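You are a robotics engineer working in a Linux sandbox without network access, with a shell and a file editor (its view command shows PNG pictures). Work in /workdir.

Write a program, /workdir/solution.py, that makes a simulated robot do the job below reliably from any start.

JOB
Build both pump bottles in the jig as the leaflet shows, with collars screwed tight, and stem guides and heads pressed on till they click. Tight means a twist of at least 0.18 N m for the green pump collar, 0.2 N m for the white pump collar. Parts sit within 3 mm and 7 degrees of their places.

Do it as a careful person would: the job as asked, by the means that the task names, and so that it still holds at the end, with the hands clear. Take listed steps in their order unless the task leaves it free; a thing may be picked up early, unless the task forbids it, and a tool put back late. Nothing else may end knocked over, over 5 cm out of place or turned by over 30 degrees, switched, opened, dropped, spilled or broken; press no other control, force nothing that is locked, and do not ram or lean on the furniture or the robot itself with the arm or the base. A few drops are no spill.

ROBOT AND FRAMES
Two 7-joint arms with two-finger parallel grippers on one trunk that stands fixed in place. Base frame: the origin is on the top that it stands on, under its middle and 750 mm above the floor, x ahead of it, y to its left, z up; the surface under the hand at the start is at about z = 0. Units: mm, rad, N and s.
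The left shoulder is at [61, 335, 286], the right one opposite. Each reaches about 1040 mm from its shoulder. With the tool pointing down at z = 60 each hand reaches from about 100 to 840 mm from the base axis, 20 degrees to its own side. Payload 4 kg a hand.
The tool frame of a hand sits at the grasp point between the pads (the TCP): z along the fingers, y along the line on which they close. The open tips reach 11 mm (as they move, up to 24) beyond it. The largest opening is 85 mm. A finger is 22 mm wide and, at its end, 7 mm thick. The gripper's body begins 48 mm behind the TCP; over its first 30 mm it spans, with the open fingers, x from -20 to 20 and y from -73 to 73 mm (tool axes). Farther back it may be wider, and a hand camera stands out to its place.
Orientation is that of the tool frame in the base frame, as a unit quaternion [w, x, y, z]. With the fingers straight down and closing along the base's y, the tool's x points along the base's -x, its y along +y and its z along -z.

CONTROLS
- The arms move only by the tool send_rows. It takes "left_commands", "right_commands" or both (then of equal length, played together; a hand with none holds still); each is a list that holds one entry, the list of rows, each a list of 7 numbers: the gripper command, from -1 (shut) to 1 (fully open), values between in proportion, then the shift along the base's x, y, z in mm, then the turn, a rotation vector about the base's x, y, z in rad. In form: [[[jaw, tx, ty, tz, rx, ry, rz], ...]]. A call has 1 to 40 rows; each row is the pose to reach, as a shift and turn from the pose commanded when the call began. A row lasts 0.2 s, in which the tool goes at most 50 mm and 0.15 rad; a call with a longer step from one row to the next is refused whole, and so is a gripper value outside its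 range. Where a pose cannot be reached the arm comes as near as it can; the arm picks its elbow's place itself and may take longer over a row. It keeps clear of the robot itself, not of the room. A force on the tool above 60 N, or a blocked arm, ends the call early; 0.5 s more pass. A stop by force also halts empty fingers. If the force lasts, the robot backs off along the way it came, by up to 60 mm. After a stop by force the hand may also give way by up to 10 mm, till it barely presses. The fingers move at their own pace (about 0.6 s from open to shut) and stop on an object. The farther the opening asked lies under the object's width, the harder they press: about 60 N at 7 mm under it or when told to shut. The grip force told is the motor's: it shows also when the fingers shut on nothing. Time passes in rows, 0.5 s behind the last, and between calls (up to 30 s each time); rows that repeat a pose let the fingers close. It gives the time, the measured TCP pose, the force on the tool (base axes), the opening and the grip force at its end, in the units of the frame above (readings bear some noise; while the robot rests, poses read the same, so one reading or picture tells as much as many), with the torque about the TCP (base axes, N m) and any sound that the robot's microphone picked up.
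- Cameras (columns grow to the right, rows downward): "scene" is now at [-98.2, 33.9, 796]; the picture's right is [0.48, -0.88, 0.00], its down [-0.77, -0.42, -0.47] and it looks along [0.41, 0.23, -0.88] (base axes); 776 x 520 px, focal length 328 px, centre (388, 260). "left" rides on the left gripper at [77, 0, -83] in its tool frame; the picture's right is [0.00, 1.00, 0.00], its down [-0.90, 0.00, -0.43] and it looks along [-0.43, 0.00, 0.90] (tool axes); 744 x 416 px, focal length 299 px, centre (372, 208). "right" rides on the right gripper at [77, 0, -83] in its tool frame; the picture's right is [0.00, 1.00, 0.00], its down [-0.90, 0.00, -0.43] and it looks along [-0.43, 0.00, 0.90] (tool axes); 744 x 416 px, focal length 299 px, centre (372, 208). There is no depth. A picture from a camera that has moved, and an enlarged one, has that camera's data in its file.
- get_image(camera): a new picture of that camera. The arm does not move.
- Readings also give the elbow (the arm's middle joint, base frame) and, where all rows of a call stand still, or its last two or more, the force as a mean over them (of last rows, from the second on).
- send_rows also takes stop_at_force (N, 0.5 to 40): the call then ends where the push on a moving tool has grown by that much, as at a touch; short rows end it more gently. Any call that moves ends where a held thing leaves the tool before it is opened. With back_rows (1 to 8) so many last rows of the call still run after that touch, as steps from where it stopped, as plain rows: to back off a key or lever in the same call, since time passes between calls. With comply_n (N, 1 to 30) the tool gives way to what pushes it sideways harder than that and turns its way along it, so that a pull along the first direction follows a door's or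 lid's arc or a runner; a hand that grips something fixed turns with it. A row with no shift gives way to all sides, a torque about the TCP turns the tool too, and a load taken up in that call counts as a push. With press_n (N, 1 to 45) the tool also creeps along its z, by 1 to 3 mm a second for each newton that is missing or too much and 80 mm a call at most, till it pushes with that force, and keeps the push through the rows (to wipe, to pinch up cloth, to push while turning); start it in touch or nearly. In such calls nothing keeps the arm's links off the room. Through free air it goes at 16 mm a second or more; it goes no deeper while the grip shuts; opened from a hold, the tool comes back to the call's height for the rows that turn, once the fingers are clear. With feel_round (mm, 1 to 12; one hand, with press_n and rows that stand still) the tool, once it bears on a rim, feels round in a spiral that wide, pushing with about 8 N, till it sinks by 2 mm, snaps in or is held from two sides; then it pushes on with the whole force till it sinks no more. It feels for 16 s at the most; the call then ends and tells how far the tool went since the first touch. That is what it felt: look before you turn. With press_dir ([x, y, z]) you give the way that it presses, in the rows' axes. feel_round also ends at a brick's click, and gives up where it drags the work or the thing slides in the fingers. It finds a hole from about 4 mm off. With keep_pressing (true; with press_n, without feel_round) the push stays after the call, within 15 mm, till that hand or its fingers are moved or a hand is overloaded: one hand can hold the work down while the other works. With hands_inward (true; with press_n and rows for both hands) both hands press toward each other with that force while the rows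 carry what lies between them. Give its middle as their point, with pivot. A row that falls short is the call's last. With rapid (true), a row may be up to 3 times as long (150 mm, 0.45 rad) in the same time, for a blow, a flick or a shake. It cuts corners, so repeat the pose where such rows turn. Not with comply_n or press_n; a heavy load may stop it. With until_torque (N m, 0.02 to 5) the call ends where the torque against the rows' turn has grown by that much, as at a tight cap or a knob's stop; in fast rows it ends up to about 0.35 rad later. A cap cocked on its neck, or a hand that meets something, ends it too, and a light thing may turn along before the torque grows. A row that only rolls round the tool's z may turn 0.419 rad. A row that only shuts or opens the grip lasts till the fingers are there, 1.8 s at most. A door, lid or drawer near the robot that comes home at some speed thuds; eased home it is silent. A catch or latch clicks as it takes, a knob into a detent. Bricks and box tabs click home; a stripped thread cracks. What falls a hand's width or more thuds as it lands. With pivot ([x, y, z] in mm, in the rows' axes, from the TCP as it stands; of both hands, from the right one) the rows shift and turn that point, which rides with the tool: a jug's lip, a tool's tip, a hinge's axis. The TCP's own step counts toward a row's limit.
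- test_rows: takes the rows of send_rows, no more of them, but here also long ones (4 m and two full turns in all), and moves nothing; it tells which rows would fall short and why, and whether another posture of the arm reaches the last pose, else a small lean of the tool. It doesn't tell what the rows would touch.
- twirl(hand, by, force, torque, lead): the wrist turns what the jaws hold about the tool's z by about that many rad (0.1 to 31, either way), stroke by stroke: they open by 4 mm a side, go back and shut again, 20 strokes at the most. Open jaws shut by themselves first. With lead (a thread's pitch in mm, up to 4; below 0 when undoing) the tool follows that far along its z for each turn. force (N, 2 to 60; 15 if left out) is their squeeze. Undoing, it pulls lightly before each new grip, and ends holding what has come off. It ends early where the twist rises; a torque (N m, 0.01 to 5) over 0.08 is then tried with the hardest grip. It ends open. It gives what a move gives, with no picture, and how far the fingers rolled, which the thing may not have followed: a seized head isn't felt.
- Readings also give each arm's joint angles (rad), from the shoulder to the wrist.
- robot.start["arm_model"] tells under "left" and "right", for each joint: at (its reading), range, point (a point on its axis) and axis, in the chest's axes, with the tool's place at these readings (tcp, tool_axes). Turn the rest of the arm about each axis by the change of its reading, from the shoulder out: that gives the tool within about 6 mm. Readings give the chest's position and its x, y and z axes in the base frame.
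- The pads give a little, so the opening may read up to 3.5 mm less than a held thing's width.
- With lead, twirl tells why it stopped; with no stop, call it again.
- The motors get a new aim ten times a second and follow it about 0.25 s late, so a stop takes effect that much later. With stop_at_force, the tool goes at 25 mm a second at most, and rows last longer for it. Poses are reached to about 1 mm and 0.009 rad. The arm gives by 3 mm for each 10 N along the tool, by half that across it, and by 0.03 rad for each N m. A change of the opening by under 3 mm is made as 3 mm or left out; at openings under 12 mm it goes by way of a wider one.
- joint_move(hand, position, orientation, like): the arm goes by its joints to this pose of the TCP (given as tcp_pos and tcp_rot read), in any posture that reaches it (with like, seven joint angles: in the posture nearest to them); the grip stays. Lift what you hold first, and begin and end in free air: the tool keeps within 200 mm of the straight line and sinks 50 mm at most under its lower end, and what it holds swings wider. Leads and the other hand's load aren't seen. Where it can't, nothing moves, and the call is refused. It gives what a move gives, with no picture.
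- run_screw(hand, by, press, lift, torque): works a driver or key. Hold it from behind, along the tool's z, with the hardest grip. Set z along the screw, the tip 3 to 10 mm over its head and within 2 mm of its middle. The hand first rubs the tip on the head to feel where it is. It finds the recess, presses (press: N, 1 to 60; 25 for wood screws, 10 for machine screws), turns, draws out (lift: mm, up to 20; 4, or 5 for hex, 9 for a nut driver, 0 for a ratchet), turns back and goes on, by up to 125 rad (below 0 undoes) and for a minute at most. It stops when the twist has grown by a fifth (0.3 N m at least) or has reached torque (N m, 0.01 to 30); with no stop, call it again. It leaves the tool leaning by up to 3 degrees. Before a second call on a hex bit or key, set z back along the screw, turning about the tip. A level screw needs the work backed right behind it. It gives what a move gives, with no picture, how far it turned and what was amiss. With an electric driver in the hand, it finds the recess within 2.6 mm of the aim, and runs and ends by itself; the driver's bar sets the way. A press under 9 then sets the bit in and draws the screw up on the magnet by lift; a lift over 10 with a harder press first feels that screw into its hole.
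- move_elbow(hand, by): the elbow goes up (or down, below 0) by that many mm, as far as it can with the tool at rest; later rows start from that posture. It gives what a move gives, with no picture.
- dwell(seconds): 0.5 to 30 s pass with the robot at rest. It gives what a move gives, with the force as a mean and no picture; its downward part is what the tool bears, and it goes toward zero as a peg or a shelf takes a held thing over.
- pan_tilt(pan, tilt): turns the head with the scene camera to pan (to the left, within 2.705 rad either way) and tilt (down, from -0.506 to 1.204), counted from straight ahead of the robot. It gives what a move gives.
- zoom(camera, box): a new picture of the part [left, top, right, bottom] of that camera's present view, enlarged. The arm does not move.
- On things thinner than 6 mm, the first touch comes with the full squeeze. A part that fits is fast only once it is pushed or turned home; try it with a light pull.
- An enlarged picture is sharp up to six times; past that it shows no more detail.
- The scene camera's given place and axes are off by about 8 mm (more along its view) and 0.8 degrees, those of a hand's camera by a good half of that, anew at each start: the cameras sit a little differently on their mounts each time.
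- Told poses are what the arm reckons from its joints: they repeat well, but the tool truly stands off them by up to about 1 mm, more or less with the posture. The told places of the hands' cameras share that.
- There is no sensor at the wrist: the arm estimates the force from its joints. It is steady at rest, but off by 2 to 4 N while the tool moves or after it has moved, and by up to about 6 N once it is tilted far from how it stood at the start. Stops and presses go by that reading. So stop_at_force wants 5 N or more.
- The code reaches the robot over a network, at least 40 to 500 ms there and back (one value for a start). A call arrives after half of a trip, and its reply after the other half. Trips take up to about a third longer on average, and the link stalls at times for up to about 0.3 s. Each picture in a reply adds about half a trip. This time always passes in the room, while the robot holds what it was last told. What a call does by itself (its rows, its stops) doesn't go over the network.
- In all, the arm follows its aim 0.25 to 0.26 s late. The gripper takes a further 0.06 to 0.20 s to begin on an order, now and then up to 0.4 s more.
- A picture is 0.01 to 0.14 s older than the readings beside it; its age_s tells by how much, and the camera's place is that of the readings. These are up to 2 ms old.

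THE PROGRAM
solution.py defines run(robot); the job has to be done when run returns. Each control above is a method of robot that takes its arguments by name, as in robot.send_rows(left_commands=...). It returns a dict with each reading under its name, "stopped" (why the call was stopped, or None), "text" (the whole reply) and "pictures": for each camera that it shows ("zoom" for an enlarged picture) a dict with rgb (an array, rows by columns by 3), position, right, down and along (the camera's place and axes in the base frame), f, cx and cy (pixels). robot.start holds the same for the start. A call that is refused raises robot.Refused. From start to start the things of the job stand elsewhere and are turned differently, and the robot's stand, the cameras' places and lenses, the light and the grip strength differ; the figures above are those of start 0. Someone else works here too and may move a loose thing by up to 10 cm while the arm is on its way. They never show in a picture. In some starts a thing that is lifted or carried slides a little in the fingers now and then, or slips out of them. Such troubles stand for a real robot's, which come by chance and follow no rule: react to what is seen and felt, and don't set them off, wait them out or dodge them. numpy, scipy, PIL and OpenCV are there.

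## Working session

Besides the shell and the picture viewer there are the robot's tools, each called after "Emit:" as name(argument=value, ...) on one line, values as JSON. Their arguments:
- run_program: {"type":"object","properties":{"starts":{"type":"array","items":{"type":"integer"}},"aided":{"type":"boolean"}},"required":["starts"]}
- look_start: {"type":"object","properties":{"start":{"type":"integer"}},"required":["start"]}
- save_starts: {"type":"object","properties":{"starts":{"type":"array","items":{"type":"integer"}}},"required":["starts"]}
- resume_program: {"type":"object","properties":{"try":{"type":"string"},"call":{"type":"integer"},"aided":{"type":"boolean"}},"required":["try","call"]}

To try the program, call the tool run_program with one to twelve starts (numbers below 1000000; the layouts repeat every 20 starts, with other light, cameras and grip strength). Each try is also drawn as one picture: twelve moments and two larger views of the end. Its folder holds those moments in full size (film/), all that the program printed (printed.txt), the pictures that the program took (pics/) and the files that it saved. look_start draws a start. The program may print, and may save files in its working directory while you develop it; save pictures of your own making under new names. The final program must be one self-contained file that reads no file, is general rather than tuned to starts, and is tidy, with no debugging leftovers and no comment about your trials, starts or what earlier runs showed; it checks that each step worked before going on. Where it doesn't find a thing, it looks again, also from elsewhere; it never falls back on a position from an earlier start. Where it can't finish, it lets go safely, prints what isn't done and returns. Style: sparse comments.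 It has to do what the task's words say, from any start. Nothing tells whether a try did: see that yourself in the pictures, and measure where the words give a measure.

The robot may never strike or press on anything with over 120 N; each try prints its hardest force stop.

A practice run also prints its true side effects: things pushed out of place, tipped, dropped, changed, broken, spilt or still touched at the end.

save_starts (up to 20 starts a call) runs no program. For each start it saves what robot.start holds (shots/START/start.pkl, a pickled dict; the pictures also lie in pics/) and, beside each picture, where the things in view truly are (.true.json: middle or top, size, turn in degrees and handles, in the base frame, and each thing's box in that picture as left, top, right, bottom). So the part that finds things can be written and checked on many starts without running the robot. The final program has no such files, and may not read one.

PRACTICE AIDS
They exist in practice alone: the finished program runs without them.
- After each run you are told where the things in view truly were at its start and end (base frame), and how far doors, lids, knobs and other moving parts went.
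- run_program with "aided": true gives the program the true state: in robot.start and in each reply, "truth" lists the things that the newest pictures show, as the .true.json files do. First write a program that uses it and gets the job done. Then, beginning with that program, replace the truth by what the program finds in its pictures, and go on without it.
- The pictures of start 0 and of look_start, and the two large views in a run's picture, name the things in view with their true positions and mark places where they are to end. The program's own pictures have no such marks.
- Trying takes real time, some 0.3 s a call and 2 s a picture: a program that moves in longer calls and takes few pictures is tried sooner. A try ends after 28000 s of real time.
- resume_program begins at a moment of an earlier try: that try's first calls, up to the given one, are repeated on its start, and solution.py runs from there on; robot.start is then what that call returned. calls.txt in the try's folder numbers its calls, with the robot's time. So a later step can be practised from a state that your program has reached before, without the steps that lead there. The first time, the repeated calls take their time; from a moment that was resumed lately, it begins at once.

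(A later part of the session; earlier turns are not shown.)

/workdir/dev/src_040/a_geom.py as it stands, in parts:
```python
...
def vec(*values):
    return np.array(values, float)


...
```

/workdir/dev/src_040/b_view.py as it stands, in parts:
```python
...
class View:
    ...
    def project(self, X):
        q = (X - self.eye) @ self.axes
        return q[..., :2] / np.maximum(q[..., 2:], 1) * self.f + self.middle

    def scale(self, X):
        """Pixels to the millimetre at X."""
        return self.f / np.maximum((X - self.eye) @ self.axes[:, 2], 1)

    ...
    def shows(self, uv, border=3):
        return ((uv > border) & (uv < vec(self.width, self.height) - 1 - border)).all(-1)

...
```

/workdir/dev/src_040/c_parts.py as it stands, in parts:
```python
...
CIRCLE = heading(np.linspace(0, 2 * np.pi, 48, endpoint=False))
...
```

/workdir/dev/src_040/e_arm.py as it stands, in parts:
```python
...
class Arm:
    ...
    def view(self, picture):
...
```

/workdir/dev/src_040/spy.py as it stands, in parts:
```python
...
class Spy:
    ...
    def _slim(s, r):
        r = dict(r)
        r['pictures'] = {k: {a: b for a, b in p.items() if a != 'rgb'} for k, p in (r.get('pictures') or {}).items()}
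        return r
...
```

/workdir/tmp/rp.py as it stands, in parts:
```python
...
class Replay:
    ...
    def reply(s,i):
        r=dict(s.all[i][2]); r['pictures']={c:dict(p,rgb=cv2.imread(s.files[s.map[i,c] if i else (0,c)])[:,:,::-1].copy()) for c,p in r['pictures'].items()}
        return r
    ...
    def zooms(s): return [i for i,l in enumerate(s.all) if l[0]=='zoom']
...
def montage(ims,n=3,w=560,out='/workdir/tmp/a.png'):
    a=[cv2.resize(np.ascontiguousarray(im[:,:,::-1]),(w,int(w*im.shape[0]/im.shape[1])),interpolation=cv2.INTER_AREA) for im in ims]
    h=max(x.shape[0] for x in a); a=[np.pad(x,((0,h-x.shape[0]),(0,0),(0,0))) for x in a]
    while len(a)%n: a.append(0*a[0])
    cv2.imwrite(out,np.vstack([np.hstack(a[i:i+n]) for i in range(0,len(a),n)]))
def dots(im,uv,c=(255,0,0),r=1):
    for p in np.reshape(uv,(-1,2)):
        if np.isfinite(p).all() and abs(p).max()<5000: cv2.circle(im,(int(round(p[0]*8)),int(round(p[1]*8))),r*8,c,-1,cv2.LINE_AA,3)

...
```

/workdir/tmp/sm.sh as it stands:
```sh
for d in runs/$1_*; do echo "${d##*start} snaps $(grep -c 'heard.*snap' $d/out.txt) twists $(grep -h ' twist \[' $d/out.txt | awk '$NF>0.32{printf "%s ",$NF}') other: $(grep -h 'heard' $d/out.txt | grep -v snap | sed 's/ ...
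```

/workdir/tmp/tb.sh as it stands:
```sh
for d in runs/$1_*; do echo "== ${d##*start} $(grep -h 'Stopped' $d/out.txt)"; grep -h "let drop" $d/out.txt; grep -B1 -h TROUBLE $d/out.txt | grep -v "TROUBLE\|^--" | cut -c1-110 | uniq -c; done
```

Emit:
run_program(starts=[567,568,569,570,571,572,573,574,575,576,577,578])

```text
start 567: the program ran to its end; ended at 1543 s after 747 calls; force stops 0; side effects: none; picture: runs/041_start567/film.png
truly, at the start (base frame, mm): empty blue bottle middle [199.0, 401.0, 67.0], turned -79.0 degrees; pump chamber middle [374.0, 478.0, 78.0], turned -6.0 degrees; pump spring middle [268.0, 10.0, 21.0], turned 40.0 degrees; pump piston middle [303.0, 28.0, 33.0], turned 111.0 degrees; empty brown bottle middle [245.0, 495.0, 67.0], turned 82.0 degrees; pump chamber middle [367.0, 408.0, 78.0], turned -6.0 degrees; pump spring middle [307.0, -19.0, 7.0], turned -177.0 degrees; pump piston middle [276.0, 118.0, 33.0], turned 178.0 degrees; green pump collar middle [204.0, -25.0, 9.0], turned -62.0 degrees; green stem guide middle [282.0, 84.0, 12.0], turned 2.0 degrees; green spout head middle [402.0, 37.0, 23.0], turned -90.0 degrees; white pump collar middle [322.0, 85.0, 15.0], turned 0.0 degrees; white stem guide middle [346.0, -7.0, 10.0], turned -92.0 degrees; white spout head middle [242.0, 91.0, 17.0], turned 89.0 degrees; chamber board middle [296.0, 451.0, 64.0], turned -96.0 degrees; pump parts board middle [302.0, 60.0, 10.0], turned -90.0 degrees
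truly, at the end (base frame, mm): empty blue bottle middle [230.0, 296.0, 69.0], turned -82.0 degrees; pump chamber middle [229.0, 202.0, 79.0], turned -122.0 degrees; empty brown bottle middle [229.0, 203.0, 69.0], turned -62.0 degrees; pump chamber middle [230.0, 296.0, 79.0], turned 23.0 degrees; pump piston middle [230.0, 297.0, 140.0], turned 150.0 degrees; green pump collar middle [230.0, 296.0, 124.0], turned -23.0 degrees; green stem guide middle [230.0, 296.0, 140.0], turned 46.0 degrees; green spout head middle [231.0, 309.0, 170.0], turned -91.0 degrees; white pump collar middle [229.0, 203.0, 124.0], turned 138.0 degrees; white stem guide middle [229.0, 202.0, 140.0], turned -31.0 degrees; white spout head middle [229.0, 214.0, 170.0], turned -92.0 degrees
truly, parts that move: black spray button slides from 0 (shut) to 6 (open) mm: -0 at the start, -0 to -0 on the way, -0 at the end; green pump head slides from 0 (shut) to 11 (open) mm: -0 at the start, -0 to -0 on the way, -0 at the end; pink spray button slides from 0 (shut) to 6 (open) mm: -0 at the start, -0 to -0 on the way, -0 at the end
Both pumps are built.
[748 1543s] cpu 365

start 568: the program ran to its end; ended at 2535 s after 1155 calls; force stops 0; side effects: none; picture: runs/041_start568/film.png
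truly, at the start (base frame, mm): empty blue bottle middle [220.0, 433.0, 64.0], turned -176.0 degrees; pump chamber middle [423.0, 485.0, 78.0], turned 0.0 degrees; valve ball middle [252.0, 85.0, 17.0], turned 0.0 degrees; pump spring middle [369.0, -18.0, 15.0], turned 59.0 degrees; pump piston middle [285.0, 144.0, 21.0], turned 114.0 degrees; empty brown bottle middle [346.0, 495.0, 67.0], turned 102.0 degrees; pump chamber middle [423.0, 415.0, 78.0], turned 0.0 degrees; valve ball middle [252.0, 25.0, 17.0], turned 0.0 degrees; pump spring middle [322.0, 138.0, 7.0], turned 5.0 degrees; pump piston middle [332.0, 25.0, 35.0], turned 0.0 degrees; green pump collar middle [380.0, 128.0, 14.0], turned 21.0 degrees; green stem guide middle [317.0, -19.0, 6.0], turned 40.0 degrees; green spout head middle [446.0, -30.0, 11.0], turned 101.0 degrees; white pump collar middle [236.0, -11.0, 13.0], turned -104.0 degrees; white stem guide middle [331.0, 65.0, 12.0], turned -175.0 degrees; white spout head middle [420.0, 47.0, 17.0], turned -49.0 degrees
truly, at the end (base frame, mm): empty blue bottle middle [279.0, 296.0, 69.0], turned 168.0 degrees; pump chamber middle [278.0, 204.0, 79.0], turned -116.0 degrees; pump spring middle [278.0, 297.0, 104.0], turned 163.0 degrees; empty brown bottle middle [278.0, 204.0, 69.0], turned -20.0 degrees; pump chamber middle [279.0, 296.0, 79.0], turned -21.0 degrees; pump spring middle [277.0, 204.0, 104.0], turned 79.0 degrees; pump piston middle [279.0, 296.0, 140.0], turned -17.0 degrees; green pump collar middle [279.0, 296.0, 124.0], turned 166.0 degrees; green stem guide middle [279.0, 296.0, 140.0], turned 25.0 degrees; green spout head middle [278.0, 308.0, 170.0], turned -90.0 degrees; white pump collar middle [278.0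, 204.0, 124.0], turned 22.0 degrees; white stem guide middle [278.0, 204.0, 140.0], turned 170.0 degrees; white spout head middle [278.0, 216.0, 170.0], turned -90.0 degrees
Both pumps are built.
[1156 2534s] cpu 357

start 569: the program ran to its end; ended at 1376 s after 603 calls; force stops 0; side effects: none; picture: runs/041_start569/film.png
truly, at the start (base frame, mm): empty blue bottle middle [247.0, 389.0, 67.0], turned 93.0 degrees; pump chamber middle [429.0, 489.0, 78.0], turned 1.0 degrees; valve ball middle [252.0, 85.0, 17.0], turned 0.0 degrees; pump spring middle [413.0, 74.0, 21.0], turned -19.0 degrees; pump piston middle [360.0, 127.0, 27.0], turned -153.0 degrees; empty brown bottle middle [279.0, 469.0, 67.0], turned -12.0 degrees; pump chamber middle [430.0, 419.0, 78.0], turned 1.0 degrees; valve ball middle [252.0, 25.0, 17.0], turned 0.0 degrees; pump spring middle [231.0, 59.0, 21.0], turned -47.0 degrees; pump piston middle [273.0, -13.0, 27.0], turned 150.0 degrees; green pump collar middle [372.0, 25.0, 15.0], turned 0.0 degrees; green stem guide middle [294.0, 126.0, 11.0], turned 167.0 degrees; green spout head middle [311.0, 36.0, 17.0], turned -1.0 degrees; white pump collar middle [372.0, 85.0, 15.0], turned 0.0 degrees; white stem guide middle [351.0, -26.0, 6.0], turned -101.0 degrees; white spout head middle [452.0, 97.0, 23.0], turned -90.0 degrees
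truly, at the end (base frame, mm): empty blue bottle middle [279.0, 297.0, 69.0], turned 110.0 degrees; pump chamber middle [279.0, 203.0, 79.0], turned -14.0 degrees; valve ball middle [279.0, 203.0, 89.0], turned -35.0 degrees; pump spring middle [278.0, 297.0, 104.0], turned -36.0 degrees; pump piston middle [279.0, 296.0, 140.0], turned -160.0 degrees; empty brown bottle middle [279.0, 203.0, 69.0], turned -44.0 degrees; pump chamber middle [279.0, 296.0, 79.0], turned -11.0 degrees; pump spring middle [278.0, 202.0, 104.0], turned -67.0 degrees; green pump collar middle [279.0, 297.0, 124.0], turned 116.0 degrees; green stem guide middle [279.0, 296.0, 140.0], turned 176.0 degrees; green spout head middle [279.0, 308.0, 170.0], turned -90.0 degrees; white pump collar middle [279.0, 203.0, 124.0], turned 154.0 degrees; white stem guide middle [279.0, 203.0, 140.0], turned -115.0 degrees; white spout head middle [278.0, 215.0, 170.0], turned -90.0 degrees
Both pumps are built.
[604 1376s] cpu 267

start 570: the program ran to its end; ended at 1505 s after 670 calls; force stops 0; side effects: none; picture: runs/041_start570/film.png
truly, at the start (base frame, mm): empty blue bottle middle [354.0, 446.0, 67.0], turned 164.0 degrees; pump chamber middle [430.0, 528.0, 78.0], turned 3.0 degrees; pump piston middle [370.0, 167.0, 33.0], turned -31.0 degrees; empty brown bottle middle [335.0, 525.0, 67.0], turned 3.0 degrees; pump chamber middle [434.0, 458.0, 78.0], turned 3.0 degrees; pump spring middle [404.0, 190.0, 7.0], turned 0.0 degrees; pump piston middle [271.0, 184.0, 6.0], turned 109.0 degrees; green pump collar middle [434.0, 27.0, 9.0], turned -86.0 degrees; green stem guide middle [412.0, 135.0, 12.0], turned 0.0 degrees; green spout head middle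 [452.0, 87.0, 23.0], turned -90.0 degrees; white pump collar middle [322.0, 35.0, 12.0], turned -168.0 degrees; white stem guide middle [379.0, 41.0, 10.0], turned -34.0 degrees; white spout head middle [325.0, 92.0, 17.0], turned -20.0 degrees; pump parts board middle [352.0, 110.0, 10.0], turned -90.0 degrees; chamber board middle [357.0, 489.0, 64.0], turned -87.0 degrees; pump leaflet middle [684.0, 237.0, 133.0], turned -76.0 degrees
truly, at the end (base frame, mm): empty blue bottle middle [278.0, 347.0, 69.0], turned 143.0 degrees; pump chamber middle [279.0, 254.0, 79.0], turned -15.0 degrees; pump piston middle [278.0, 347.0, 140.0], turned -55.0 degrees; empty brown bottle middle [279.0, 254.0, 69.0], turned -15.0 degrees; pump chamber middle [278.0, 348.0, 79.0], turned -18.0 degrees; pump spring middle [279.0, 255.0, 104.0], turned 65.0 degrees; pump piston middle [279.0, 253.0, 140.0], turned 30.0 degrees; green pump collar middle [278.0, 347.0, 124.0], turned 129.0 degrees; green stem guide middle [278.0, 348.0, 140.0], turned -30.0 degrees; green spout head middle [278.0, 359.0, 170.0], turned -90.0 degrees; white pump collar middle [279.0, 254.0, 124.0], turned -33.0 degrees; white stem guide middle [279.0, 254.0, 140.0], turned -21.0 degrees; white spout head middle [279.0, 265.0, 170.0], turned -90.0 degrees
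truly, parts that move: black spray button slides from 0 (shut) to 6 (open) mm: -0 at the start, -0 to -0 on the way, -0 at the end; white spray button slides from 0 (shut) to 6 (open) mm: -0 at the start, -0 to -0 on the way, -0 at the end; pink spray button slides from 0 (shut) to 6 (open) mm: -0 at the start, -0 to -0 on the way, -0 at the end
Both pumps are built.
[671 1505s] cpu 270

start 571: the program ran to its end; ended at 1279 s after 637 calls; force stops 0; side effects: none; picture: runs/041_start571/film.png
truly, at the start (base frame, mm): empty blue bottle middle [243.0, 440.0, 67.0], turned 150.0 degrees; pump chamber middle [408.0, 491.0, 78.0], turned 3.0 degrees; valve ball middle [252.0, 85.0, 17.0], turned 0.0 degrees; pump spring middle [286.0, -12.0, 15.0], turned 102.0 degrees; pump piston middle [388.0, 0.0, 33.0], turned 147.0 degrees; empty brown bottle middle [340.0, 497.0, 67.0], turned 131.0 degrees; pump chamber middle [411.0, 421.0, 78.0], turned 3.0 degrees; valve ball middle [252.0, 25.0, 17.0], turned 0.0 degrees; pump spring middle [405.0, 139.0, 7.0], turned -1.0 degrees; pump piston middle [447.0, -25.0, 27.0], turned 7.0 degrees; green pump collar middle [302.0, 44.0, 15.0], turned -76.0 degrees; green stem guide middle [347.0, -6.0, 11.0], turned -168.0 degrees; green spout head middle [452.0, 37.0, 23.0], turned -90.0 degrees; white pump collar middle [294.0, 129.0, 13.0], turned -9.0 degrees; white stem guide middle [354.0, 127.0, 10.0], turned -87.0 degrees; white spout head middle [452.0, 97.0, 23.0], turned -90.0 degrees
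truly, at the end (base frame, mm): empty blue bottle middle [279.0, 298.0, 69.0], turned 134.0 degrees; pump chamber middle [278.0, 203.0, 79.0], turned -12.0 degrees; valve ball middle [278.0, 203.0, 89.0], turned -5.0 degrees; pump spring middle [280.0, 298.0, 104.0], turned 71.0 degrees; pump piston middle [277.0, 203.0, 140.0], turned 146.0 degrees; empty brown bottle middle [278.0, 204.0, 69.0], turned 102.0 degrees; pump chamber middle [279.0, 298.0, 79.0], turned -13.0 degrees; valve ball middle [279.0, 298.0, 89.0], turned 15.0 degrees; pump spring middle [277.0, 203.0, 104.0], turned 116.0 degrees; pump piston middle [279.0, 297.0, 140.0], turned -9.0 degrees; green pump collar middle [279.0, 298.0, 124.0], turned 72.0 degrees; green stem guide middle [279.0, 298.0, 140.0], turned -165.0 degrees; green spout head middle [279.0, 309.0, 170.0], turned -90.0 degrees; white pump collar middle [278.0, 204.0, 124.0], turned 128.0 degrees; white stem guide middle [278.0, 203.0, 140.0], turned -128.0 degrees; white spout head middle [277.0, 215.0, 171.0], turned -90.0 degrees
Both pumps are built.
[638 1279s] cpu 239

start 572: the program ran to its end; ended at 1389 s after 580 calls; force stops 0; side effects: none; picture: runs/041_start572/film.png
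truly, at the start (base frame, mm): empty blue bottle middle [235.0, 394.0, 67.0], turned -26.0 degrees; pump chamber middle [310.0, 471.0, 78.0], turned -5.0 degrees; pump spring middle [249.0, 63.0, 21.0], turned -125.0 degrees; pump piston middle [307.0, 16.0, 33.0], turned -52.0 degrees; empty brown bottle middle [244.0, 492.0, 67.0], turned -51.0 degrees; pump chamber middle [304.0, 401.0, 78.0], turned -5.0 degrees; pump spring middle [268.0, 138.0, 7.0], turned -8.0 degrees; pump piston middle [136.0, 128.0, 27.0], turned -18.0 degrees; green pump collar middle [245.0, -22.0, 9.0], turned 48.0 degrees; green stem guide middle [156.0, -25.0, 6.0], turned -116.0 degrees; green spout head middle [204.0, 47.0, 17.0], turned -71.0 degrees; white pump collar middle [309.0, 62.0, 15.0], turned -170.0 degrees; white stem guide middle [319.0, -28.0, 6.0], turned 25.0 degrees; white spout head middle [323.0, 124.0, 17.0], turned -62.0 degrees; pump leaflet middle [539.0, 121.0, 133.0], turned -76.0 degrees; pump parts board middle [252.0, 60.0, 10.0], turned -90.0 degrees
truly, at the end (base frame, mm): empty blue bottle middle [178.0, 297.0, 69.0], turned 4.0 degrees; pump chamber middle [179.0, 204.0, 79.0], turned 25.0 degrees; pump spring middle [178.0, 298.0, 104.0], turned -142.0 degrees; pump piston middle [179.0, 203.0, 140.0], turned -61.0 degrees; empty brown bottle middle [178.0, 203.0, 69.0], turned -148.0 degrees; pump chamber middle [177.0, 297.0, 79.0], turned 27.0 degrees; pump spring middle [179.0, 204.0, 104.0], turned -26.0 degrees; green pump collar middle [178.0, 297.0, 124.0], turned 61.0 degrees; green stem guide middle [177.0, 297.0, 140.0], turned 138.0 degrees; green spout head middle [177.0, 309.0, 170.0], turned -90.0 degrees; white pump collar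 middle [178.0, 203.0, 124.0], turned 27.0 degrees; white stem guide middle [179.0, 204.0, 140.0], turned 84.0 degrees; white spout head middle [179.0, 216.0, 170.0], turned -90.0 degrees
truly, parts that move: black spray button slides from 0 (shut) to 6 (open) mm: -0 at the start, -0 to -0 on the way, -0 at the end; green pump head slides from 0 (shut) to 11 (open) mm: -0 at the start, -0 to -0 on the way, -0 at the end; green pump swivel turns from 0 (shut) to 90 (open) degrees: 0 at the start, 0 to 0 on the way, 0 at the end
Both pumps are built.
[581 1388s] cpu 229

start 573: the program ran to its end; ended at 1104 s after 541 calls; force stops 0; side effects: none; picture: runs/041_start573/film.png
truly, at the start (base frame, mm): empty blue bottle middle [310.0, 413.0, 67.0], turned -108.0 degrees; pump chamber middle [395.0, 495.0, 78.0], turned 2.0 degrees; valve ball middle [252.0, 85.0, 17.0], turned 0.0 degrees; pump spring middle [316.0, 61.0, 21.0], turned 133.0 degrees; pump piston middle [247.0, 145.0, 22.0], turned 63.0 degrees; empty brown bottle middle [227.0, 495.0, 67.0], turned -98.0 degrees; pump chamber middle [397.0, 425.0, 78.0], turned 2.0 degrees; valve ball middle [252.0, 25.0, 17.0], turned 0.0 degrees; pump spring middle [362.0, 121.0, 21.0], turned 17.0 degrees; pump piston middle [283.0, -12.0, 27.0], turned -108.0 degrees; green pump collar middle [335.0, -18.0, 9.0], turned -26.0 degrees; green stem guide middle [404.0, -22.0, 6.0], turned -162.0 degrees; green spout head middle [452.0, 37.0, 23.0], turned -90.0 degrees; white pump collar middle [368.0, 32.0, 15.0], turned 168.0 degrees; white stem guide middle [412.0, 25.0, 12.0], turned 0.0 degrees; white spout head middle [452.0, 97.0, 23.0], turned -90.0 degrees
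truly, at the end (base frame, mm): empty blue bottle middle [278.0, 298.0, 69.0], turned -124.0 degrees; pump chamber middle [278.0, 203.0, 79.0], turned -17.0 degrees; valve ball middle [278.0, 203.0, 89.0], turned 48.0 degrees; pump spring middle [279.0, 202.0, 104.0], turned 153.0 degrees; pump piston middle [279.0, 203.0, 140.0], turned 77.0 degrees; empty brown bottle middle [278.0, 203.0, 69.0], turned -144.0 degrees; pump chamber middle [278.0, 298.0, 79.0], turned -14.0 degrees; pump spring middle [278.0, 297.0, 104.0], turned 74.0 degrees; green pump collar middle [278.0, 298.0, 124.0], turned 114.0 degrees; green stem guide middle [278.0, 298.0, 140.0], turned -161.0 degrees; green spout head middle [278.0, 310.0, 170.0], turned -90.0 degrees; white pump collar middle [278.0, 203.0, 124.0], turned -1.0 degrees; white stem guide middle [278.0, 203.0, 140.0], turned 0.0 degrees; white spout head middle [279.0, 215.0, 170.0], turned -90.0 degrees
Both pumps are built.
[542 1104s] cpu 241

start 574: the program ran to its end; ended at 1238 s after 596 calls; force stops 0; side effects: none; picture: runs/041_start574/film.png
truly, at the start (base frame, mm): empty blue bottle middle [415.0, 339.0, 61.0], turned 87.0 degrees; pump chamber middle [423.0, 485.0, 78.0], turned 0.0 degrees; valve ball middle [252.0, 85.0, 17.0], turned 0.0 degrees; pump spring middle [279.0, 4.0, 21.0], turned -102.0 degrees; pump piston middle [248.0, 52.0, 33.0], turned -66.0 degrees; empty brown bottle middle [323.0, 468.0, 67.0], turned 16.0 degrees; pump chamber middle [423.0, 415.0, 78.0], turned 0.0 degrees; valve ball middle [252.0, 25.0, 17.0], turned 0.0 degrees; pump spring middle [292.0, 85.0, 21.0], turned 0.0 degrees; pump piston middle [316.0, 144.0, 21.0], turned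 -143.0 degrees; green pump collar middle [323.0, 49.0, 15.0], turned -80.0 degrees; green stem guide middle [412.0, 85.0, 12.0], turned 0.0 degrees; green spout head middle [452.0, 37.0, 23.0], turned -90.0 degrees; white pump collar middle [363.0, 105.0, 15.0], turned -59.0 degrees; white stem guide middle [411.0, 128.0, 10.0], turned -86.0 degrees; white spout head middle [394.0, -20.0, 11.0], turned 94.0 degrees
truly, at the end (base frame, mm): empty blue bottle middle [279.0, 297.0, 69.0], turned 72.0 degrees; pump chamber middle [278.0, 204.0, 79.0], turned -47.0 degrees; empty brown bottle middle [279.0, 204.0, 69.0], turned -17.0 degrees; pump chamber middle [278.0, 297.0, 79.0], turned -18.0 degrees; green pump collar middle [279.0, 297.0, 124.0], turned 41.0 degrees; green stem guide middle [278.0, 297.0, 140.0], turned -15.0 degrees; green spout head middle [278.0, 309.0, 170.0], turned -90.0 degrees; white pump collar middle [279.0, 204.0, 124.0], turned 86.0 degrees; white stem guide middle [278.0, 204.0, 140.0], turned -117.0 degrees; white spout head middle [279.0, 216.0, 170.0], turned -90.0 degrees
Both pumps are built.
[597 1238s] cpu 251

start 575: the program ran to its end; ended at 1206 s after 570 calls; force stops 0; side effects: none; picture: runs/041_start575/film.png
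truly, at the start (base frame, mm): empty blue bottle middle [232.0, 415.0, 67.0], turned 94.0 degrees; pump chamber middle [356.0, 480.0, 78.0], turned -9.0 degrees; valve ball middle [252.0, 85.0, 17.0], turned 0.0 degrees; pump spring middle [236.0, 112.0, 21.0], turned 115.0 degrees; pump piston middle [302.0, -27.0, 27.0], turned 10.0 degrees; empty brown bottle middle [251.0, 510.0, 67.0], turned 78.0 degrees; pump chamber middle [345.0, 410.0, 78.0], turned -9.0 degrees; valve ball middle [252.0, 25.0, 17.0], turned 0.0 degrees; pump spring middle [322.0, 7.0, 21.0], turned -160.0 degrees; pump piston middle [375.0, 16.0, 33.0], turned 161.0 degrees; green pump collar middle [447.0, -22.0, 9.0], turned 155.0 degrees; green stem guide middle [412.0, 85.0, 12.0], turned 0.0 degrees; green spout head middle [452.0, 37.0, 23.0], turned -90.0 degrees; white pump collar middle [230.0, -19.0, 9.0], turned 53.0 degrees; white stem guide middle [420.0, 128.0, 10.0], turned -116.0 degrees; white spout head middle [332.0, 114.0, 17.0], turned -112.0 degrees
truly, at the end (base frame, mm): empty blue bottle middle [279.0, 298.0, 69.0], turned 63.0 degrees; pump chamber middle [279.0, 203.0, 79.0], turned -22.0 degrees; empty brown bottle middle [278.0, 204.0, 69.0], turned 32.0 degrees; pump chamber middle [279.0, 297.0, 79.0], turned -75.0 degrees; green pump collar middle [279.0, 298.0, 124.0], turned -88.0 degrees; green stem guide middle [279.0, 297.0, 140.0], turned -15.0 degrees; green spout head middle [279.0, 309.0, 170.0], turned -90.0 degrees; white pump collar middle [278.0, 204.0, 124.0], turned -148.0 degrees; white stem guide middle [279.0, 203.0, 140.0], turned -52.0 degrees; white spout head middle [278.0, 215.0, 171.0], turned -90.0 degrees
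Both pumps are built.
[571 1206s] cpu 262

start 576: the program ran to its end; ended at 1159 s after 596 calls; force stops 0; side effects: none; picture: runs/041_start576/film.png
truly, at the start (base frame, mm): empty blue bottle middle [235.0, 436.0, 64.0], turned 132.0 degrees; pump chamber middle [443.0, 481.0, 78.0], turned -5.0 degrees; valve ball middle [252.0, 85.0, 17.0], turned 0.0 degrees; pump spring middle [323.0, -9.0, 15.0], turned -167.0 degrees; pump piston middle [325.0, 55.0, 33.0], turned 71.0 degrees; empty brown bottle middle [377.0, 489.0, 67.0], turned 68.0 degrees; pump chamber middle [436.0, 412.0, 78.0], turned -5.0 degrees; valve ball middle [252.0, 25.0, 17.0], turned 0.0 degrees; pump spring middle [359.0, -15.0, 15.0], turned 4.0 degrees; pump piston middle [445.0, 101.0, 33.0], turned -169.0 degrees; green pump collar middle [405.0, 52.0, 15.0], turned -96.0 degrees; green stem guide middle [379.0, 128.0, 10.0], turned 88.0 degrees; green spout head middle [452.0, 37.0, 23.0], turned -90.0 degrees; white pump collar middle [308.0, 100.0, 15.0], turned 71.0 degrees; white stem guide middle [272.0, -27.0, 6.0], turned 170.0 degrees; white spout head middle [410.0, -32.0, 11.0], turned 116.0 degrees
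truly, at the end (base frame, mm): empty blue bottle middle [279.0, 296.0, 69.0], turned 72.0 degrees; pump chamber middle [278.0, 203.0, 79.0], turned -21.0 degrees; empty brown bottle middle [278.0, 204.0, 69.0], turned 35.0 degrees; pump chamber middle [279.0, 297.0, 79.0], turned -29.0 degrees; pump piston middle [279.0, 297.0, 140.0], turned -173.0 degrees; green pump collar middle [279.0, 296.0, 124.0], turned 23.0 degrees; green stem guide middle [279.0, 297.0, 140.0], turned 73.0 degrees; green spout head middle [279.0, 309.0, 170.0], turned -90.0 degrees; white pump collar middle [278.0, 204.0, 124.0], turned -133.0 degrees; white stem guide middle [278.0, 203.0, 140.0], turned 156.0 degrees; white spout head middle [279.0, 216.0, 170.0], turned -90.0 degrees
Both pumps are built.
[597 1160s] cpu 223

start 577: the program ran to its end; ended at 1444 s after 492 calls; force stops 0; side effects: none; picture: runs/041_start577/film.png
truly, at the start (base frame, mm): empty blue bottle middle [280.0, 423.0, 67.0], turned -5.0 degrees; pump chamber middle [430.0, 483.0, 78.0], turned -5.0 degrees; valve ball middle [252.0, 85.0, 17.0], turned 0.0 degrees; pump spring middle [290.0, -25.0, 15.0], turned -103.0 degrees; pump piston middle [338.0, 54.0, 33.0], turned -86.0 degrees; empty brown bottle middle [335.0, 492.0, 67.0], turned -5.0 degrees; pump chamber middle [424.0, 413.0, 78.0], turned -5.0 degrees; valve ball middle [252.0, 25.0, 17.0], turned 0.0 degrees; pump spring middle [245.0, 53.0, 21.0], turned 25.0 degrees; pump piston middle [301.0, 37.0, 33.0], turned -54.0 degrees; green pump collar middle [337.0, -25.0, 9.0], turned 174.0 degrees; green stem guide middle [373.0, 57.0, 12.0], turned 169.0 degrees; green spout head middle [452.0,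 37.0, 23.0], turned -90.0 degrees; white pump collar middle [334.0, 126.0, 14.0], turned -2.0 degrees; white stem guide middle [391.0, 117.0, 12.0], turned -69.0 degrees; white spout head middle [452.0, 97.0, 23.0], turned -90.0 degrees
truly, at the end (base frame, mm): empty blue bottle middle [277.0, 297.0, 69.0], turned -35.0 degrees; pump chamber middle [279.0, 202.0, 80.0], turned -21.0 degrees; valve ball middle [106.0, 297.0, 5.0], turned -51.0 degrees; pump spring middle [290.0, -25.0, 15.0], turned -103.0 degrees; pump piston middle [338.0, 54.0, 33.0], turned -86.0 degrees; empty brown bottle middle [279.0, 202.0, 69.0], turned -50.0 degrees; pump chamber middle [278.0, 296.0, 80.0], turned -19.0 degrees; pump spring middle [245.0, 53.0, 21.0], turned 25.0 degrees; pump piston middle [301.0, 37.0, 33.0], turned -54.0 degrees; green pump collar middle [337.0, -25.0, 9.0], turned 174.0 degrees; green stem guide middle [373.0, 57.0, 12.0], turned 169.0 degrees; green spout head middle [452.0, 37.0, 23.0], turned -90.0 degrees; white pump collar middle [439.0, 210.0, 9.0], turned 0.0 degrees; white stem guide middle [391.0, 117.0, 12.0], turned -69.0 degrees; white spout head middle [452.0, 97.0, 23.0], turned -90.0 degrees
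Not done on the brown bottle: ball, spring, piston, collar, guide, head, tightening the collar.
[493 1444s] cpu 351

start 578: the program ran to its end; ended at 1162 s after 570 calls; force stops 0; side effects: none; picture: runs/041_start578/film.png
truly, at the start (base frame, mm): empty blue bottle middle [346.0, 406.0, 67.0], turned 176.0 degrees; pump chamber middle [412.0, 475.0, 78.0], turned -7.0 degrees; valve ball middle [245.0, 92.0, 17.0], turned 4.0 degrees; pump spring middle [298.0, 99.0, 21.0], turned -86.0 degrees; pump piston middle [403.0, -23.0, 27.0], turned -126.0 degrees; empty brown bottle middle [305.0, 515.0, 67.0], turned -150.0 degrees; pump chamber middle [404.0, 406.0, 78.0], turned -7.0 degrees; valve ball middle [249.0, 32.0, 17.0], turned 4.0 degrees; pump spring middle [452.0, -27.0, 15.0], turned -158.0 degrees; pump piston middle [302.0, 62.0, 33.0], turned -40.0 degrees; green pump collar middle [345.0, 54.0, 15.0], turned -10.0 degrees; green stem guide middle [289.0, 2.0, 10.0], turned 28.0 degrees; green spout head middle [448.0, 58.0, 23.0], turned -86.0 degrees; white pump collar middle [337.0, 123.0, 15.0], turned -41.0 degrees; white stem guide middle [392.0, 98.0, 12.0], turned 69.0 degrees; white spout head middle [444.0, 118.0, 23.0], turned -86.0 degrees
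truly, at the end (base frame, mm): empty blue bottle middle [279.0, 298.0, 69.0], turned 147.0 degrees; pump chamber middle [279.0, 203.0, 79.0], turned -20.0 degrees; valve ball middle [279.0, 203.0, 89.0], turned 35.0 degrees; pump spring middle [278.0, 203.0, 104.0], turned -71.0 degrees; empty brown bottle middle [279.0, 203.0, 69.0], turned -179.0 degrees; pump chamber middle [280.0, 298.0, 79.0], turned -30.0 degrees; pump spring middle [279.0, 299.0, 104.0], turned -81.0 degrees; pump piston middle [279.0, 298.0, 140.0], turned -4.0 degrees; green pump collar middle [279.0, 298.0, 124.0], turned 140.0 degrees; green stem guide middle [280.0, 298.0, 140.0], turned 33.0 degrees; green spout head middle [279.0, 310.0, 170.0], turned -90.0 degrees; white pump collar middle [279.0, 203.0, 124.0], turned 84.0 degrees; white stem guide middle [279.0, 203.0, 140.0], turned 69.0 degrees; white spout head middle [279.0, 216.0, 170.0], turned -90.0 degrees
Both pumps are built.
[571 1162s] cpu 229
```

```bash
cd /workdir; bash tmp/tb.sh 041 2>&1 | cut -c1-160; bash tmp/sm.sh 041; grep -n -A60 "take ball" runs/041_start577/out.txt | grep -v -e whole -e warmth -e board | cut -c1-230 | head -50
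```

```text
== 567 
      2 the right arm finds no free way
      1 the piston is not where it was
      1 the white head cannot be put down with this grip
      1 the white head is not where it was
== 568 
      1 the fingers met something on their way to the spring
      6 the piston does not go in
== 569 
      1 the white collar is not between the fingers
== 570 
      1 the green collar is not between the fingers
== 571 
      1 the white guide is not between the fingers
== 572 
== 573 
== 574 
      1 the fingers met something on their way to the green collar
      1 the green collar is not where it was
== 575 
      1 the white guide is not between the fingers
== 576 
== 577 Stopped: the ball will not go into the brown pump.
      1 the right hand did not get through (stopped in row 3 (right hand): the held thing left the tool; the commanded
      6 the ball cannot be gripped
== 578 
567 snaps 4 twists 0.46 0.62  other:  headslant 0.00 0.20 0.00 1.57 
568 snaps 4 twists 0.44 0.4  other:  headslant 0.00 0.00 
569 snaps 4 twists 0.44  other:  headslant 0.00 0.00 
570 snaps 4 twists 0.42 0.47  other:  headslant 0.00 0.00 
571 snaps 4 twists 0.67 0.37  other:  headslant 0.00 0.00 
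572 snaps 4 twists 0.49 0.51  other:  headslant 0.20 0.00 
573 snaps 4 twists 0.37 0.5  other:  headslant 0.00 0.00 
574 snaps 4 twists 0.43 0.81  other:  headslant 0.00 0.00 
575 snaps 4 twists 0.59 0.41  other:  headslant 0.00 0.20 
576 snaps 4 twists 0.52 0.4  other:  headslant 0.00 0.00 
577 snaps 0 twists  other:  1 thud, thud',  headslant 
578 snaps 4 twists 0.41 0.53  other:  headslant 0.00 0.00 
60:[148 384s] take ball left cost 3.6 slant 0.00 21.8 [252.61  25.08  13.1 ] [ 0.4   0.41 -0.    0.    0.    0.  ] 1.0
61-[151 391s]    gap 8.8 33.6 [ 0.24  0.13 21.75]
62-[155 398s]    in hand False [ 0.  -0.5 -0. ] 0.99
63-[155 398s]    sight [0.3 0.2 0. ] 0.86 [278.03 296.98] [80]
64-[158 402s]    felt [0. 0.] [ 0.46 -0.27] 143.0 [-1.6  0.7  0.5]
65-[162 407s]    bore ball 1.07
66:[169 422s] take ball right cost 3.9 slant 0.00 21.8 [252.1   84.58  13.1 ] [-0.12  0.05 -0.    0.   -0.   -0.  ] 1.0
67-[172 429s]    gap 8.8 34.0 [-0.01  0.04 22.05]
68-[176 435s]    in hand False [ 0.  -0.5 -0. ] 1.0
69-[176 435s]    sight [-0.3 -0.4  0. ] 0.89 [277.24 202.54] [81]
70-[177 437s]    TEXT send_rows ['heard: thud, thud', 'stopped in row 3 (right hand): the held thing left the tool; the commanded pose is now the measured one']
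71-the right hand did not get through (stopped in row 3 (right hand): the held thing left the tool; the commanded pose is now the measured one)
72-[177 437s] TROUBLE 
73-[183 444s]    bore ball 0.37
76-[192 472s] ball [257.45  29.68  13.1 ] 0.0
77-[192 472s] ball [254.86  85.69  13.1 ] 0.10001935958862304
78-[192 472s] strays [(array([130.23,  41.19,  -0.  ]), np.float32(0.25)), (array([303.9 , 220.68,  32.  ]), np.float32(0.23)), (array([194.49, 379.  ,  -0.  ]), np.float32(0.22)), (array([156.72, 362.77,  -0.  ]), np.float32(0.19
82-[201 507s] ball [254.02  24.31  13.1 ] 0.16283946037292482
83-[201 507s] ball [254.17  84.36  13.1 ] 0.15049734115600585
84-[201 507s] strays [(array([156.1 , 204.13,  -0.  ]), np.float32(0.24)), (array([306.46, -14.42,  -0.  ]), np.float32(0.23)), (array([309.67, 198.04,  32.  ]), np.float32(0.22)), (array([171.55, -90.93,  -0.  ]), np.float32(0.2)
87-[211 535s] ball [253.96  23.48  13.1 ] 0.0
88-[211 535s] ball [253.91  89.8   13.1 ] 0.03196926116943359
89-[211 535s] strays [(array([154.94,  85.53,  -0.  ]), np.float32(0.27)), (array([215.1 , 334.63,  -0.  ]), np.float32(0.25)), (array([ 98.72, 411.23,  -0.  ]), np.float32(0.22)), (array([452.63, 118.64,   6.  ]), np.float32(0.19
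92-[221 566s] ball [250.86  25.72  13.1 ] 0.1913090229034424
93-[221 566s] ball [250.53  85.13  13.1 ] 0.16089086532592772
94-[221 566s] strays [(array([ 189.39, -129.09,    0.  ]), np.float32(0.26)), (array([169.15, -90.49,  -0.  ]), np.float32(0.21)), (array([ 28.59, 165.58,  -0.  ]), np.float32(0.21)), (array([153.49, 204.58,  -0.  ]), np.float32(0
97-[229 589s] ball [255.44  27.16  13.1 ] 0.16889891540054724
98-[229 589s] ball [253.72  83.67  13.1 ] 0.16949532826741534
99-[229 589s] strays [(array([307.46, -12.92,  -0.  ]), np.float32(0.25)), (array([529.93,  80.08,  -0.  ]), np.float32(0.24)), (array([347.02, -96.92,  -0.  ]), np.float32(0.21)), (array([435.52, -49.91,  -0.  ]), np.float32(0.2)
102-[237 613s] ball [254.22  25.27  13.1 ] 0.1863452434539795
103-[237 613s] ball [254.56  84.34  13.1 ] 0.0676968256632487
104-[237 613s] strays [(array([154.81,  80.81,  -0.  ]), np.float32(0.26)), (array([306.46, -14.42,  -0.  ]), np.float32(0.25)), (array([ 188.86, -131.42,   -0.  ]), np.float32(0.21)), (array([529.46,  76.4 ,  -0.  ]), np.float32(
107-[246 644s] ball [252.46  24.08  13.1 ] 0.0
108-[246 644s] ball [252.46  84.08  13.1 ] 0.0
109-[246 644s] strays [(array([234.12, 477.08,  -0.  ]), np.float32(0.24)), (array([296.15, 324.08,  32.  ]), np.float32(0.22)), (array([184.82, 294.08,  -0.  ]), np.float32(0.21)), (array([157.47, 446.92,  -0.  ]), np.float32(0.1
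112-[254 664s] ball [252.46  24.08  13.1 ] 0.0
113-[254 664s] ball [252.46  84.08  13.1 ] 0.0
114-[254 664s] strays [(array([108.15, 293.27,   0.  ]), np.float32(0.82)), (array([ -9.45, 156.6 ,  -0.  ]), np.float32(0.41)), (array([232.21, 472.43,   0.  ]), np.float32(0.29)), (array([ 42.19, 149.33,   0.  ]), np.float32(0.2
115-[254 664s] found ball [108.15 293.27   0.  ] [0. 0. 1.] 0.82
116-the ball cannot be gripped
117-[254 664s] TROUBLE 
120-[264 698s] ball [252.46  24.08  13.1 ] 0.0
121-[264 698s] ball [252.46  84.08  13.1 ] 0.0
122-[264 698s] strays [(array([108.15, 292.77,  -0.  ]), np.float32(0.35)), (array([114.75, 147.26,   0.  ]), np.float32(0.24)), (array([174.79, 131.86,   0.  ]), np.float32(0.17)), (array([226.56, 448.29,  -0.  ]), np.float32(0.1
126-[273 726s] ball [254.34  24.76  13.1 ] 0.1471621036529541
```

```bash
cd /workdir && cat mk.sh dev/drop5.py src/spy.py; cat > tmp/t577.py <<'E'
from tmp.rp import *
r=Replay('041_start577')
ims=[]
X=vec(107,295,4.4)
for i in r.zooms():
    if not 240<i<275: continue
    v=r.view(i); im=r.reply(i)['pictures']['zoom']['rgb'].copy()
    uv=v.project(X)
    if not v.shows(uv,20): continue
    dots(im,v.project(vec(60,330,0)+50*CIRCLE),r=1)
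    h=int(75*v.scale(X)); x,y=np.int32(uv)
    im=np.pad(im,((h,h),(h,h),(0,0)))[y:y+2*h,x:x+2*h]
    im=cv2.resize(im,(500,500),interpolation=cv2.INTER_CUBIC)
    cv2.putText(im,str(i),(10,30),0,1,(255,255,0),2)
    ims.append(im)
montage(ims[:6],3,500)
E
python3 -m tmp.t577; grep -n -A75 "take piston" runs/041_start568/out.txt | grep -v -e whole -e warmth -e board | cut -c1-150 | head -48
```

```text
# sh mk.sh -> final solution.py ; sh mk.sh dev [extra.py] -> with logging
cd /workdir
python3 - "$@" <<'PY'
import sys,glob
dev=len(sys.argv)>1
files=sorted(glob.glob('src/?_*.py'))+sys.argv[2:]+(['src/spy.py'] if dev else [])
s='\n\n\n'.join(open(f).read().strip('\n') for f in files)+'\n'
if not dev:
    s=''.join(l for l in s.splitlines(True) if not l.rstrip().endswith('#dbg')).replace('Refused as refusal','Refused')
open('solution.py','w').write(s); compile(s,'solution.py','exec'); print(len(s.splitlines()),'lines')
PY
class Job(Job):
    plan = None

    def put_in(self, arm, pump):
        if self.plan is None:
            self.rng = np.random.default_rng(int(abs(self.left.correction).sum() * 1000))
            self.plan = {(BALL, 0), (BALL, 1)}
        kind, rng = arm.held.kind, self.rng
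        key = kind, self.pumps.index(pump)
        if key in self.plan:
            self.plan.discard(key)
            toward = (vec(*pump.axis, 0) - arm.p) * vec(1, 1, 0)
            if rng.random() < .5:
                arm.line(arm.p + rng.uniform(.1, .8) * toward)
            else:
                arm.line(arm.p - rng.uniform(0, 60) * UP + np.r_[rng.normal(size=2), 0])
            note('DROP', arm.held, arm.holding().foot)
            arm.grip(kind.width + 10)
            arm.holding()
        super().put_in(arm, pump)

    def persist(self, step, *arguments, attempts=ATTEMPTS):
        if not arguments or arguments[0] is not BALL:
            return super().persist(step, *arguments, attempts=attempts)
        try:
            done = super().persist(step, *arguments, attempts=attempts)
        except Hopeless as e:
            print(e); done = False
        note('BALLDONE' if done else 'BALLLOST')
        if not done:
            self.loose = [p for p in self.loose if p.kind is not BALL or p.foot[2] > 10]
            arguments[1].parts[BALL] = arguments[1].fitted(BALL, self.spout_axes); self.fallen.discard(BALL)
        return True

    def ways_in(self, part, pump):
        if part.kind is HEAD and lean(part.R[:, 2]) < .1:
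            steep = list(self.options(part, (.4,), into_pump(part.kind, pump.axis, self.spout_axes), pump.parts.values()))
            if any(plan.cost < 8 for plan in steep):
                return steep
        return super().ways_in(part, pump)

import sys, pickle, time, traceback
np.set_printoptions(precision=2, suppress=True, linewidth=220)
_spy = None
def note(*a):
    print('[%d %.0fs]' % (len(_spy.log), _spy.now) if _spy else '', *a, flush=True)
class Spy:
    def __init__(s, robot):
        s._r = robot; s.start = robot.start; s.Refused = robot.Refused; s.now = 0
        s.log = [('start', {}, s._slim(robot.start))]; s.truth = {}
    def _slim(s, r):
        r = dict(r)
        r['pictures'] = {k: {a: b for a, b in p.items() if a != 'rgb'} for k, p in (r.get('pictures') or {}).items()}
        return r
    def __getattr__(s, name):
        f = getattr(s._r, name)
        def g(**k):
            try: r = f(**k)
            except s.Refused as e:
                s.log.append((name, k, str(e))); raise
            s.log.append((name, k, s._slim(r))); s.now = r.get('time', s.now)
            x = [l for l in r['text'].split('\n') if l.startswith('heard') or l.startswith('stopped') and 'asked' not in l or 'leant' in l]
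            if x: note('   TEXT', name, x)
            return r
        return g
_run = run
def run(robot):
    global _spy
    so = sys.stdout; sys.stdout = open('out.txt', 'w'); _spy = Spy(robot); t0 = time.process_time()
    try: _run(_spy)
    except Exception: traceback.print_exc(file=sys.stdout)
    finally:
        note('cpu %.0f' % (time.process_time() - t0))
        pickle.dump(_spy.log, open('log.pkl', 'wb')); sys.stdout.close(); sys.stdout = so
        print(''.join(l[:200] for l in open('out.txt').readlines()[-2:]))
85:[243 642s] take piston right cost 0.2 slant 0.00 21.0 [332.41  24.93   6.02] [ 0.64  0.85  0.   -0.    0.    0.  ] 0.9
86-[246 649s]    gap 8.0 45.6 [ 0.05  0.29 28.78]
87-[250 657s]    in hand False [-0.5 -1.   0. ] 0.97
88-[250 657s]    sight [-0.6  0.   0. ] 0.9 [277.76 295.24] [78]
89-[253 667s]    felt [0. 0.] [ 0.26 -0.76] 111.5 [-1.   1.1  1.1]
90-[258 672s]    check piston [ 0.67  0.01 -3.35  0.    0.01  0.  ] 0.84 fill 0.99
91:[265 697s] take piston left cost 4.3 slant 1.32 21.0 [286.38 124.9    2.39] [ 0.11  1.4   1.01  0.02 -0.    0.  ] 0.43
92-[268 704s]    gap 7.7 45.7 [ 2.72 -0.13 23.33]
93-[272 711s]    in hand True [-2.5   4.   -0.06] 0.81
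94-[274 713s]    in hand False [0. 0. 0.] 0.85
95-[275 715s]    sight [-0.1  1.4  0. ] 0.92 [278.59 200.58] [29, 33]
96-[278 720s]    felt [0. 0.] [-0.11  0.05] 143.2 [0.2 0.  1.1]
97-[280 725s]    felt [0.56 0.47] [0.8  1.13] 137.3 [ 1.8  0.9 -0.5]
98-[282 728s]    felt [-0.29 -0.99] [-0.31 -0.71] 137.7 [ 1.7  1.7 -0.3]
99-[284 732s]    felt [ 0.72 -0.25] [1.23 0.43] 137.5 [1.2 1.4 1.7]
100-[286 735s]    felt [-0.62  0.42] [0.01 1.53] 137.3 [ 0.6  0.8 -0.1]
101-[288 738s]    felt [ 0.29 -0.96] [0.46 0.27] 137.4 [ 0.4  0.5 -1.5]
102-[290 742s]    felt [-1.2  -0.57] [-1.32  0.15] 137.5 [0.  0.8 0.2]
103-[293 745s]    in hand False [0. 0. 0.] 0.84
104-[295 747s]    in hand False [0. 0. 0.] 0.86
105-[296 749s]    sight [0.6 1.7 0. ] 0.9 [279.19 202.28] [31, 36]
106-[299 754s]    felt [0. 0.] [-0.1   0.39] 143.4 [0.2 0.5 0.8]
107-[301 758s]    felt [ 0.05 -0.7 ] [ 0.2  -0.41] 143.6 [0.4 0.4 0.2]
108-[303 761s]    felt [-0.76 -0.73] [-0.6  -0.81] 143.5 [1.4 0.8 3.3]
109-[305 765s]    felt [0.7 0.6] [1.11 0.95] 137.3 [1.  0.1 0.4]
110-[307 769s]    felt [-0.12  1.06] [0.01 1.15] 137.2 [ 0.3 -0.6  0.4]
111-[309 772s]    felt [-1.12 -0.18] [-0.39  0.65] 137.3 [ 0.5  0.5 -0.4]
112-[311 776s]    felt [ 0.79 -0.52] [1.05 0.39] 137.4 [-0.6 -0.3  0.9]
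113-[313 779s]    felt [ 0.03 -1.6 ] [ 0.17 -0.65] 137.5 [-0.4 -0.6  0.5]
114-[315 783s]    felt [-1.46 -0.66] [-1.21  0.51] 137.5 [-0.6  0.5  0.4]
115-[317 786s]    felt [-0.71 -2.24] [-0.06 -2.04] 137.5 [-0.4  2.4 -1.1]
116-[319 789s]    felt [-1.75 -1.46] [-1.34 -0.8 ] 137.5 [ 0.1  1.4 -1.1]
117-[321 793s]    felt [ 0.98 -1.23] [ 1.43 -0.26] 137.4 [-0.9  1.5 -0.4]
118-[323 796s]    felt [0.47 1.48] [0.31 1.3 ] 137.2 [-0.2 -0.1 -0.1]
119-[325 799s]    felt [1.   1.78] [1.51 1.81] 137.4 [-0.7  0.5  0.4]
120-[327 803s]    felt [-1.76 -2.44] [-1.46 -1.4 ] 137.7 [0.8 0.4 0.4]
121-[329 806s]    felt [ 0.73 -1.73] [ 1.38 -1.79] 137.5 [1.2 2.2 1. ]
122-[331 809s]    felt [-0.79  1.81] [-0.76  2.2 ] 137.5 [0.9 0.8 1.1]
123-[333 813s]    felt [-1.53 -3.19] [-1.02 -2.69] 137.7 [ 1.2  0.7 -0.9]
124-[335 816s]    felt [0.46 2.3 ] [0.2  2.24] 137.4 [1.3 0.9 0.3]
125-[337 820s]    felt [-2.51 -0.42] [-2.16  0.31] 137.6 [1.1 0.1 0.7]
126-the piston does not go in
127-[339 822s] TROUBLE 
128-[343 826s]    in hand False [0. 0. 0.] 0.84
129-[343 826s]    sight [-0.3  1.3  0. ] 0.84 [278.89 203.58] [65]
130-[346 833s]    felt [0. 0.] [0.02 0.51] 137.4 [ 1.7  0.1 -0.8]
131-[348 836s]    felt [-0.26 -0.76] [-0.27 -0.2 ] 137.5 [ 2.   0.4 -0.3]
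132-[350 840s]    felt [ 0.5 -0.6] [ 0.88 -0.06] 137.3 [1.  1.5 0.1]
```

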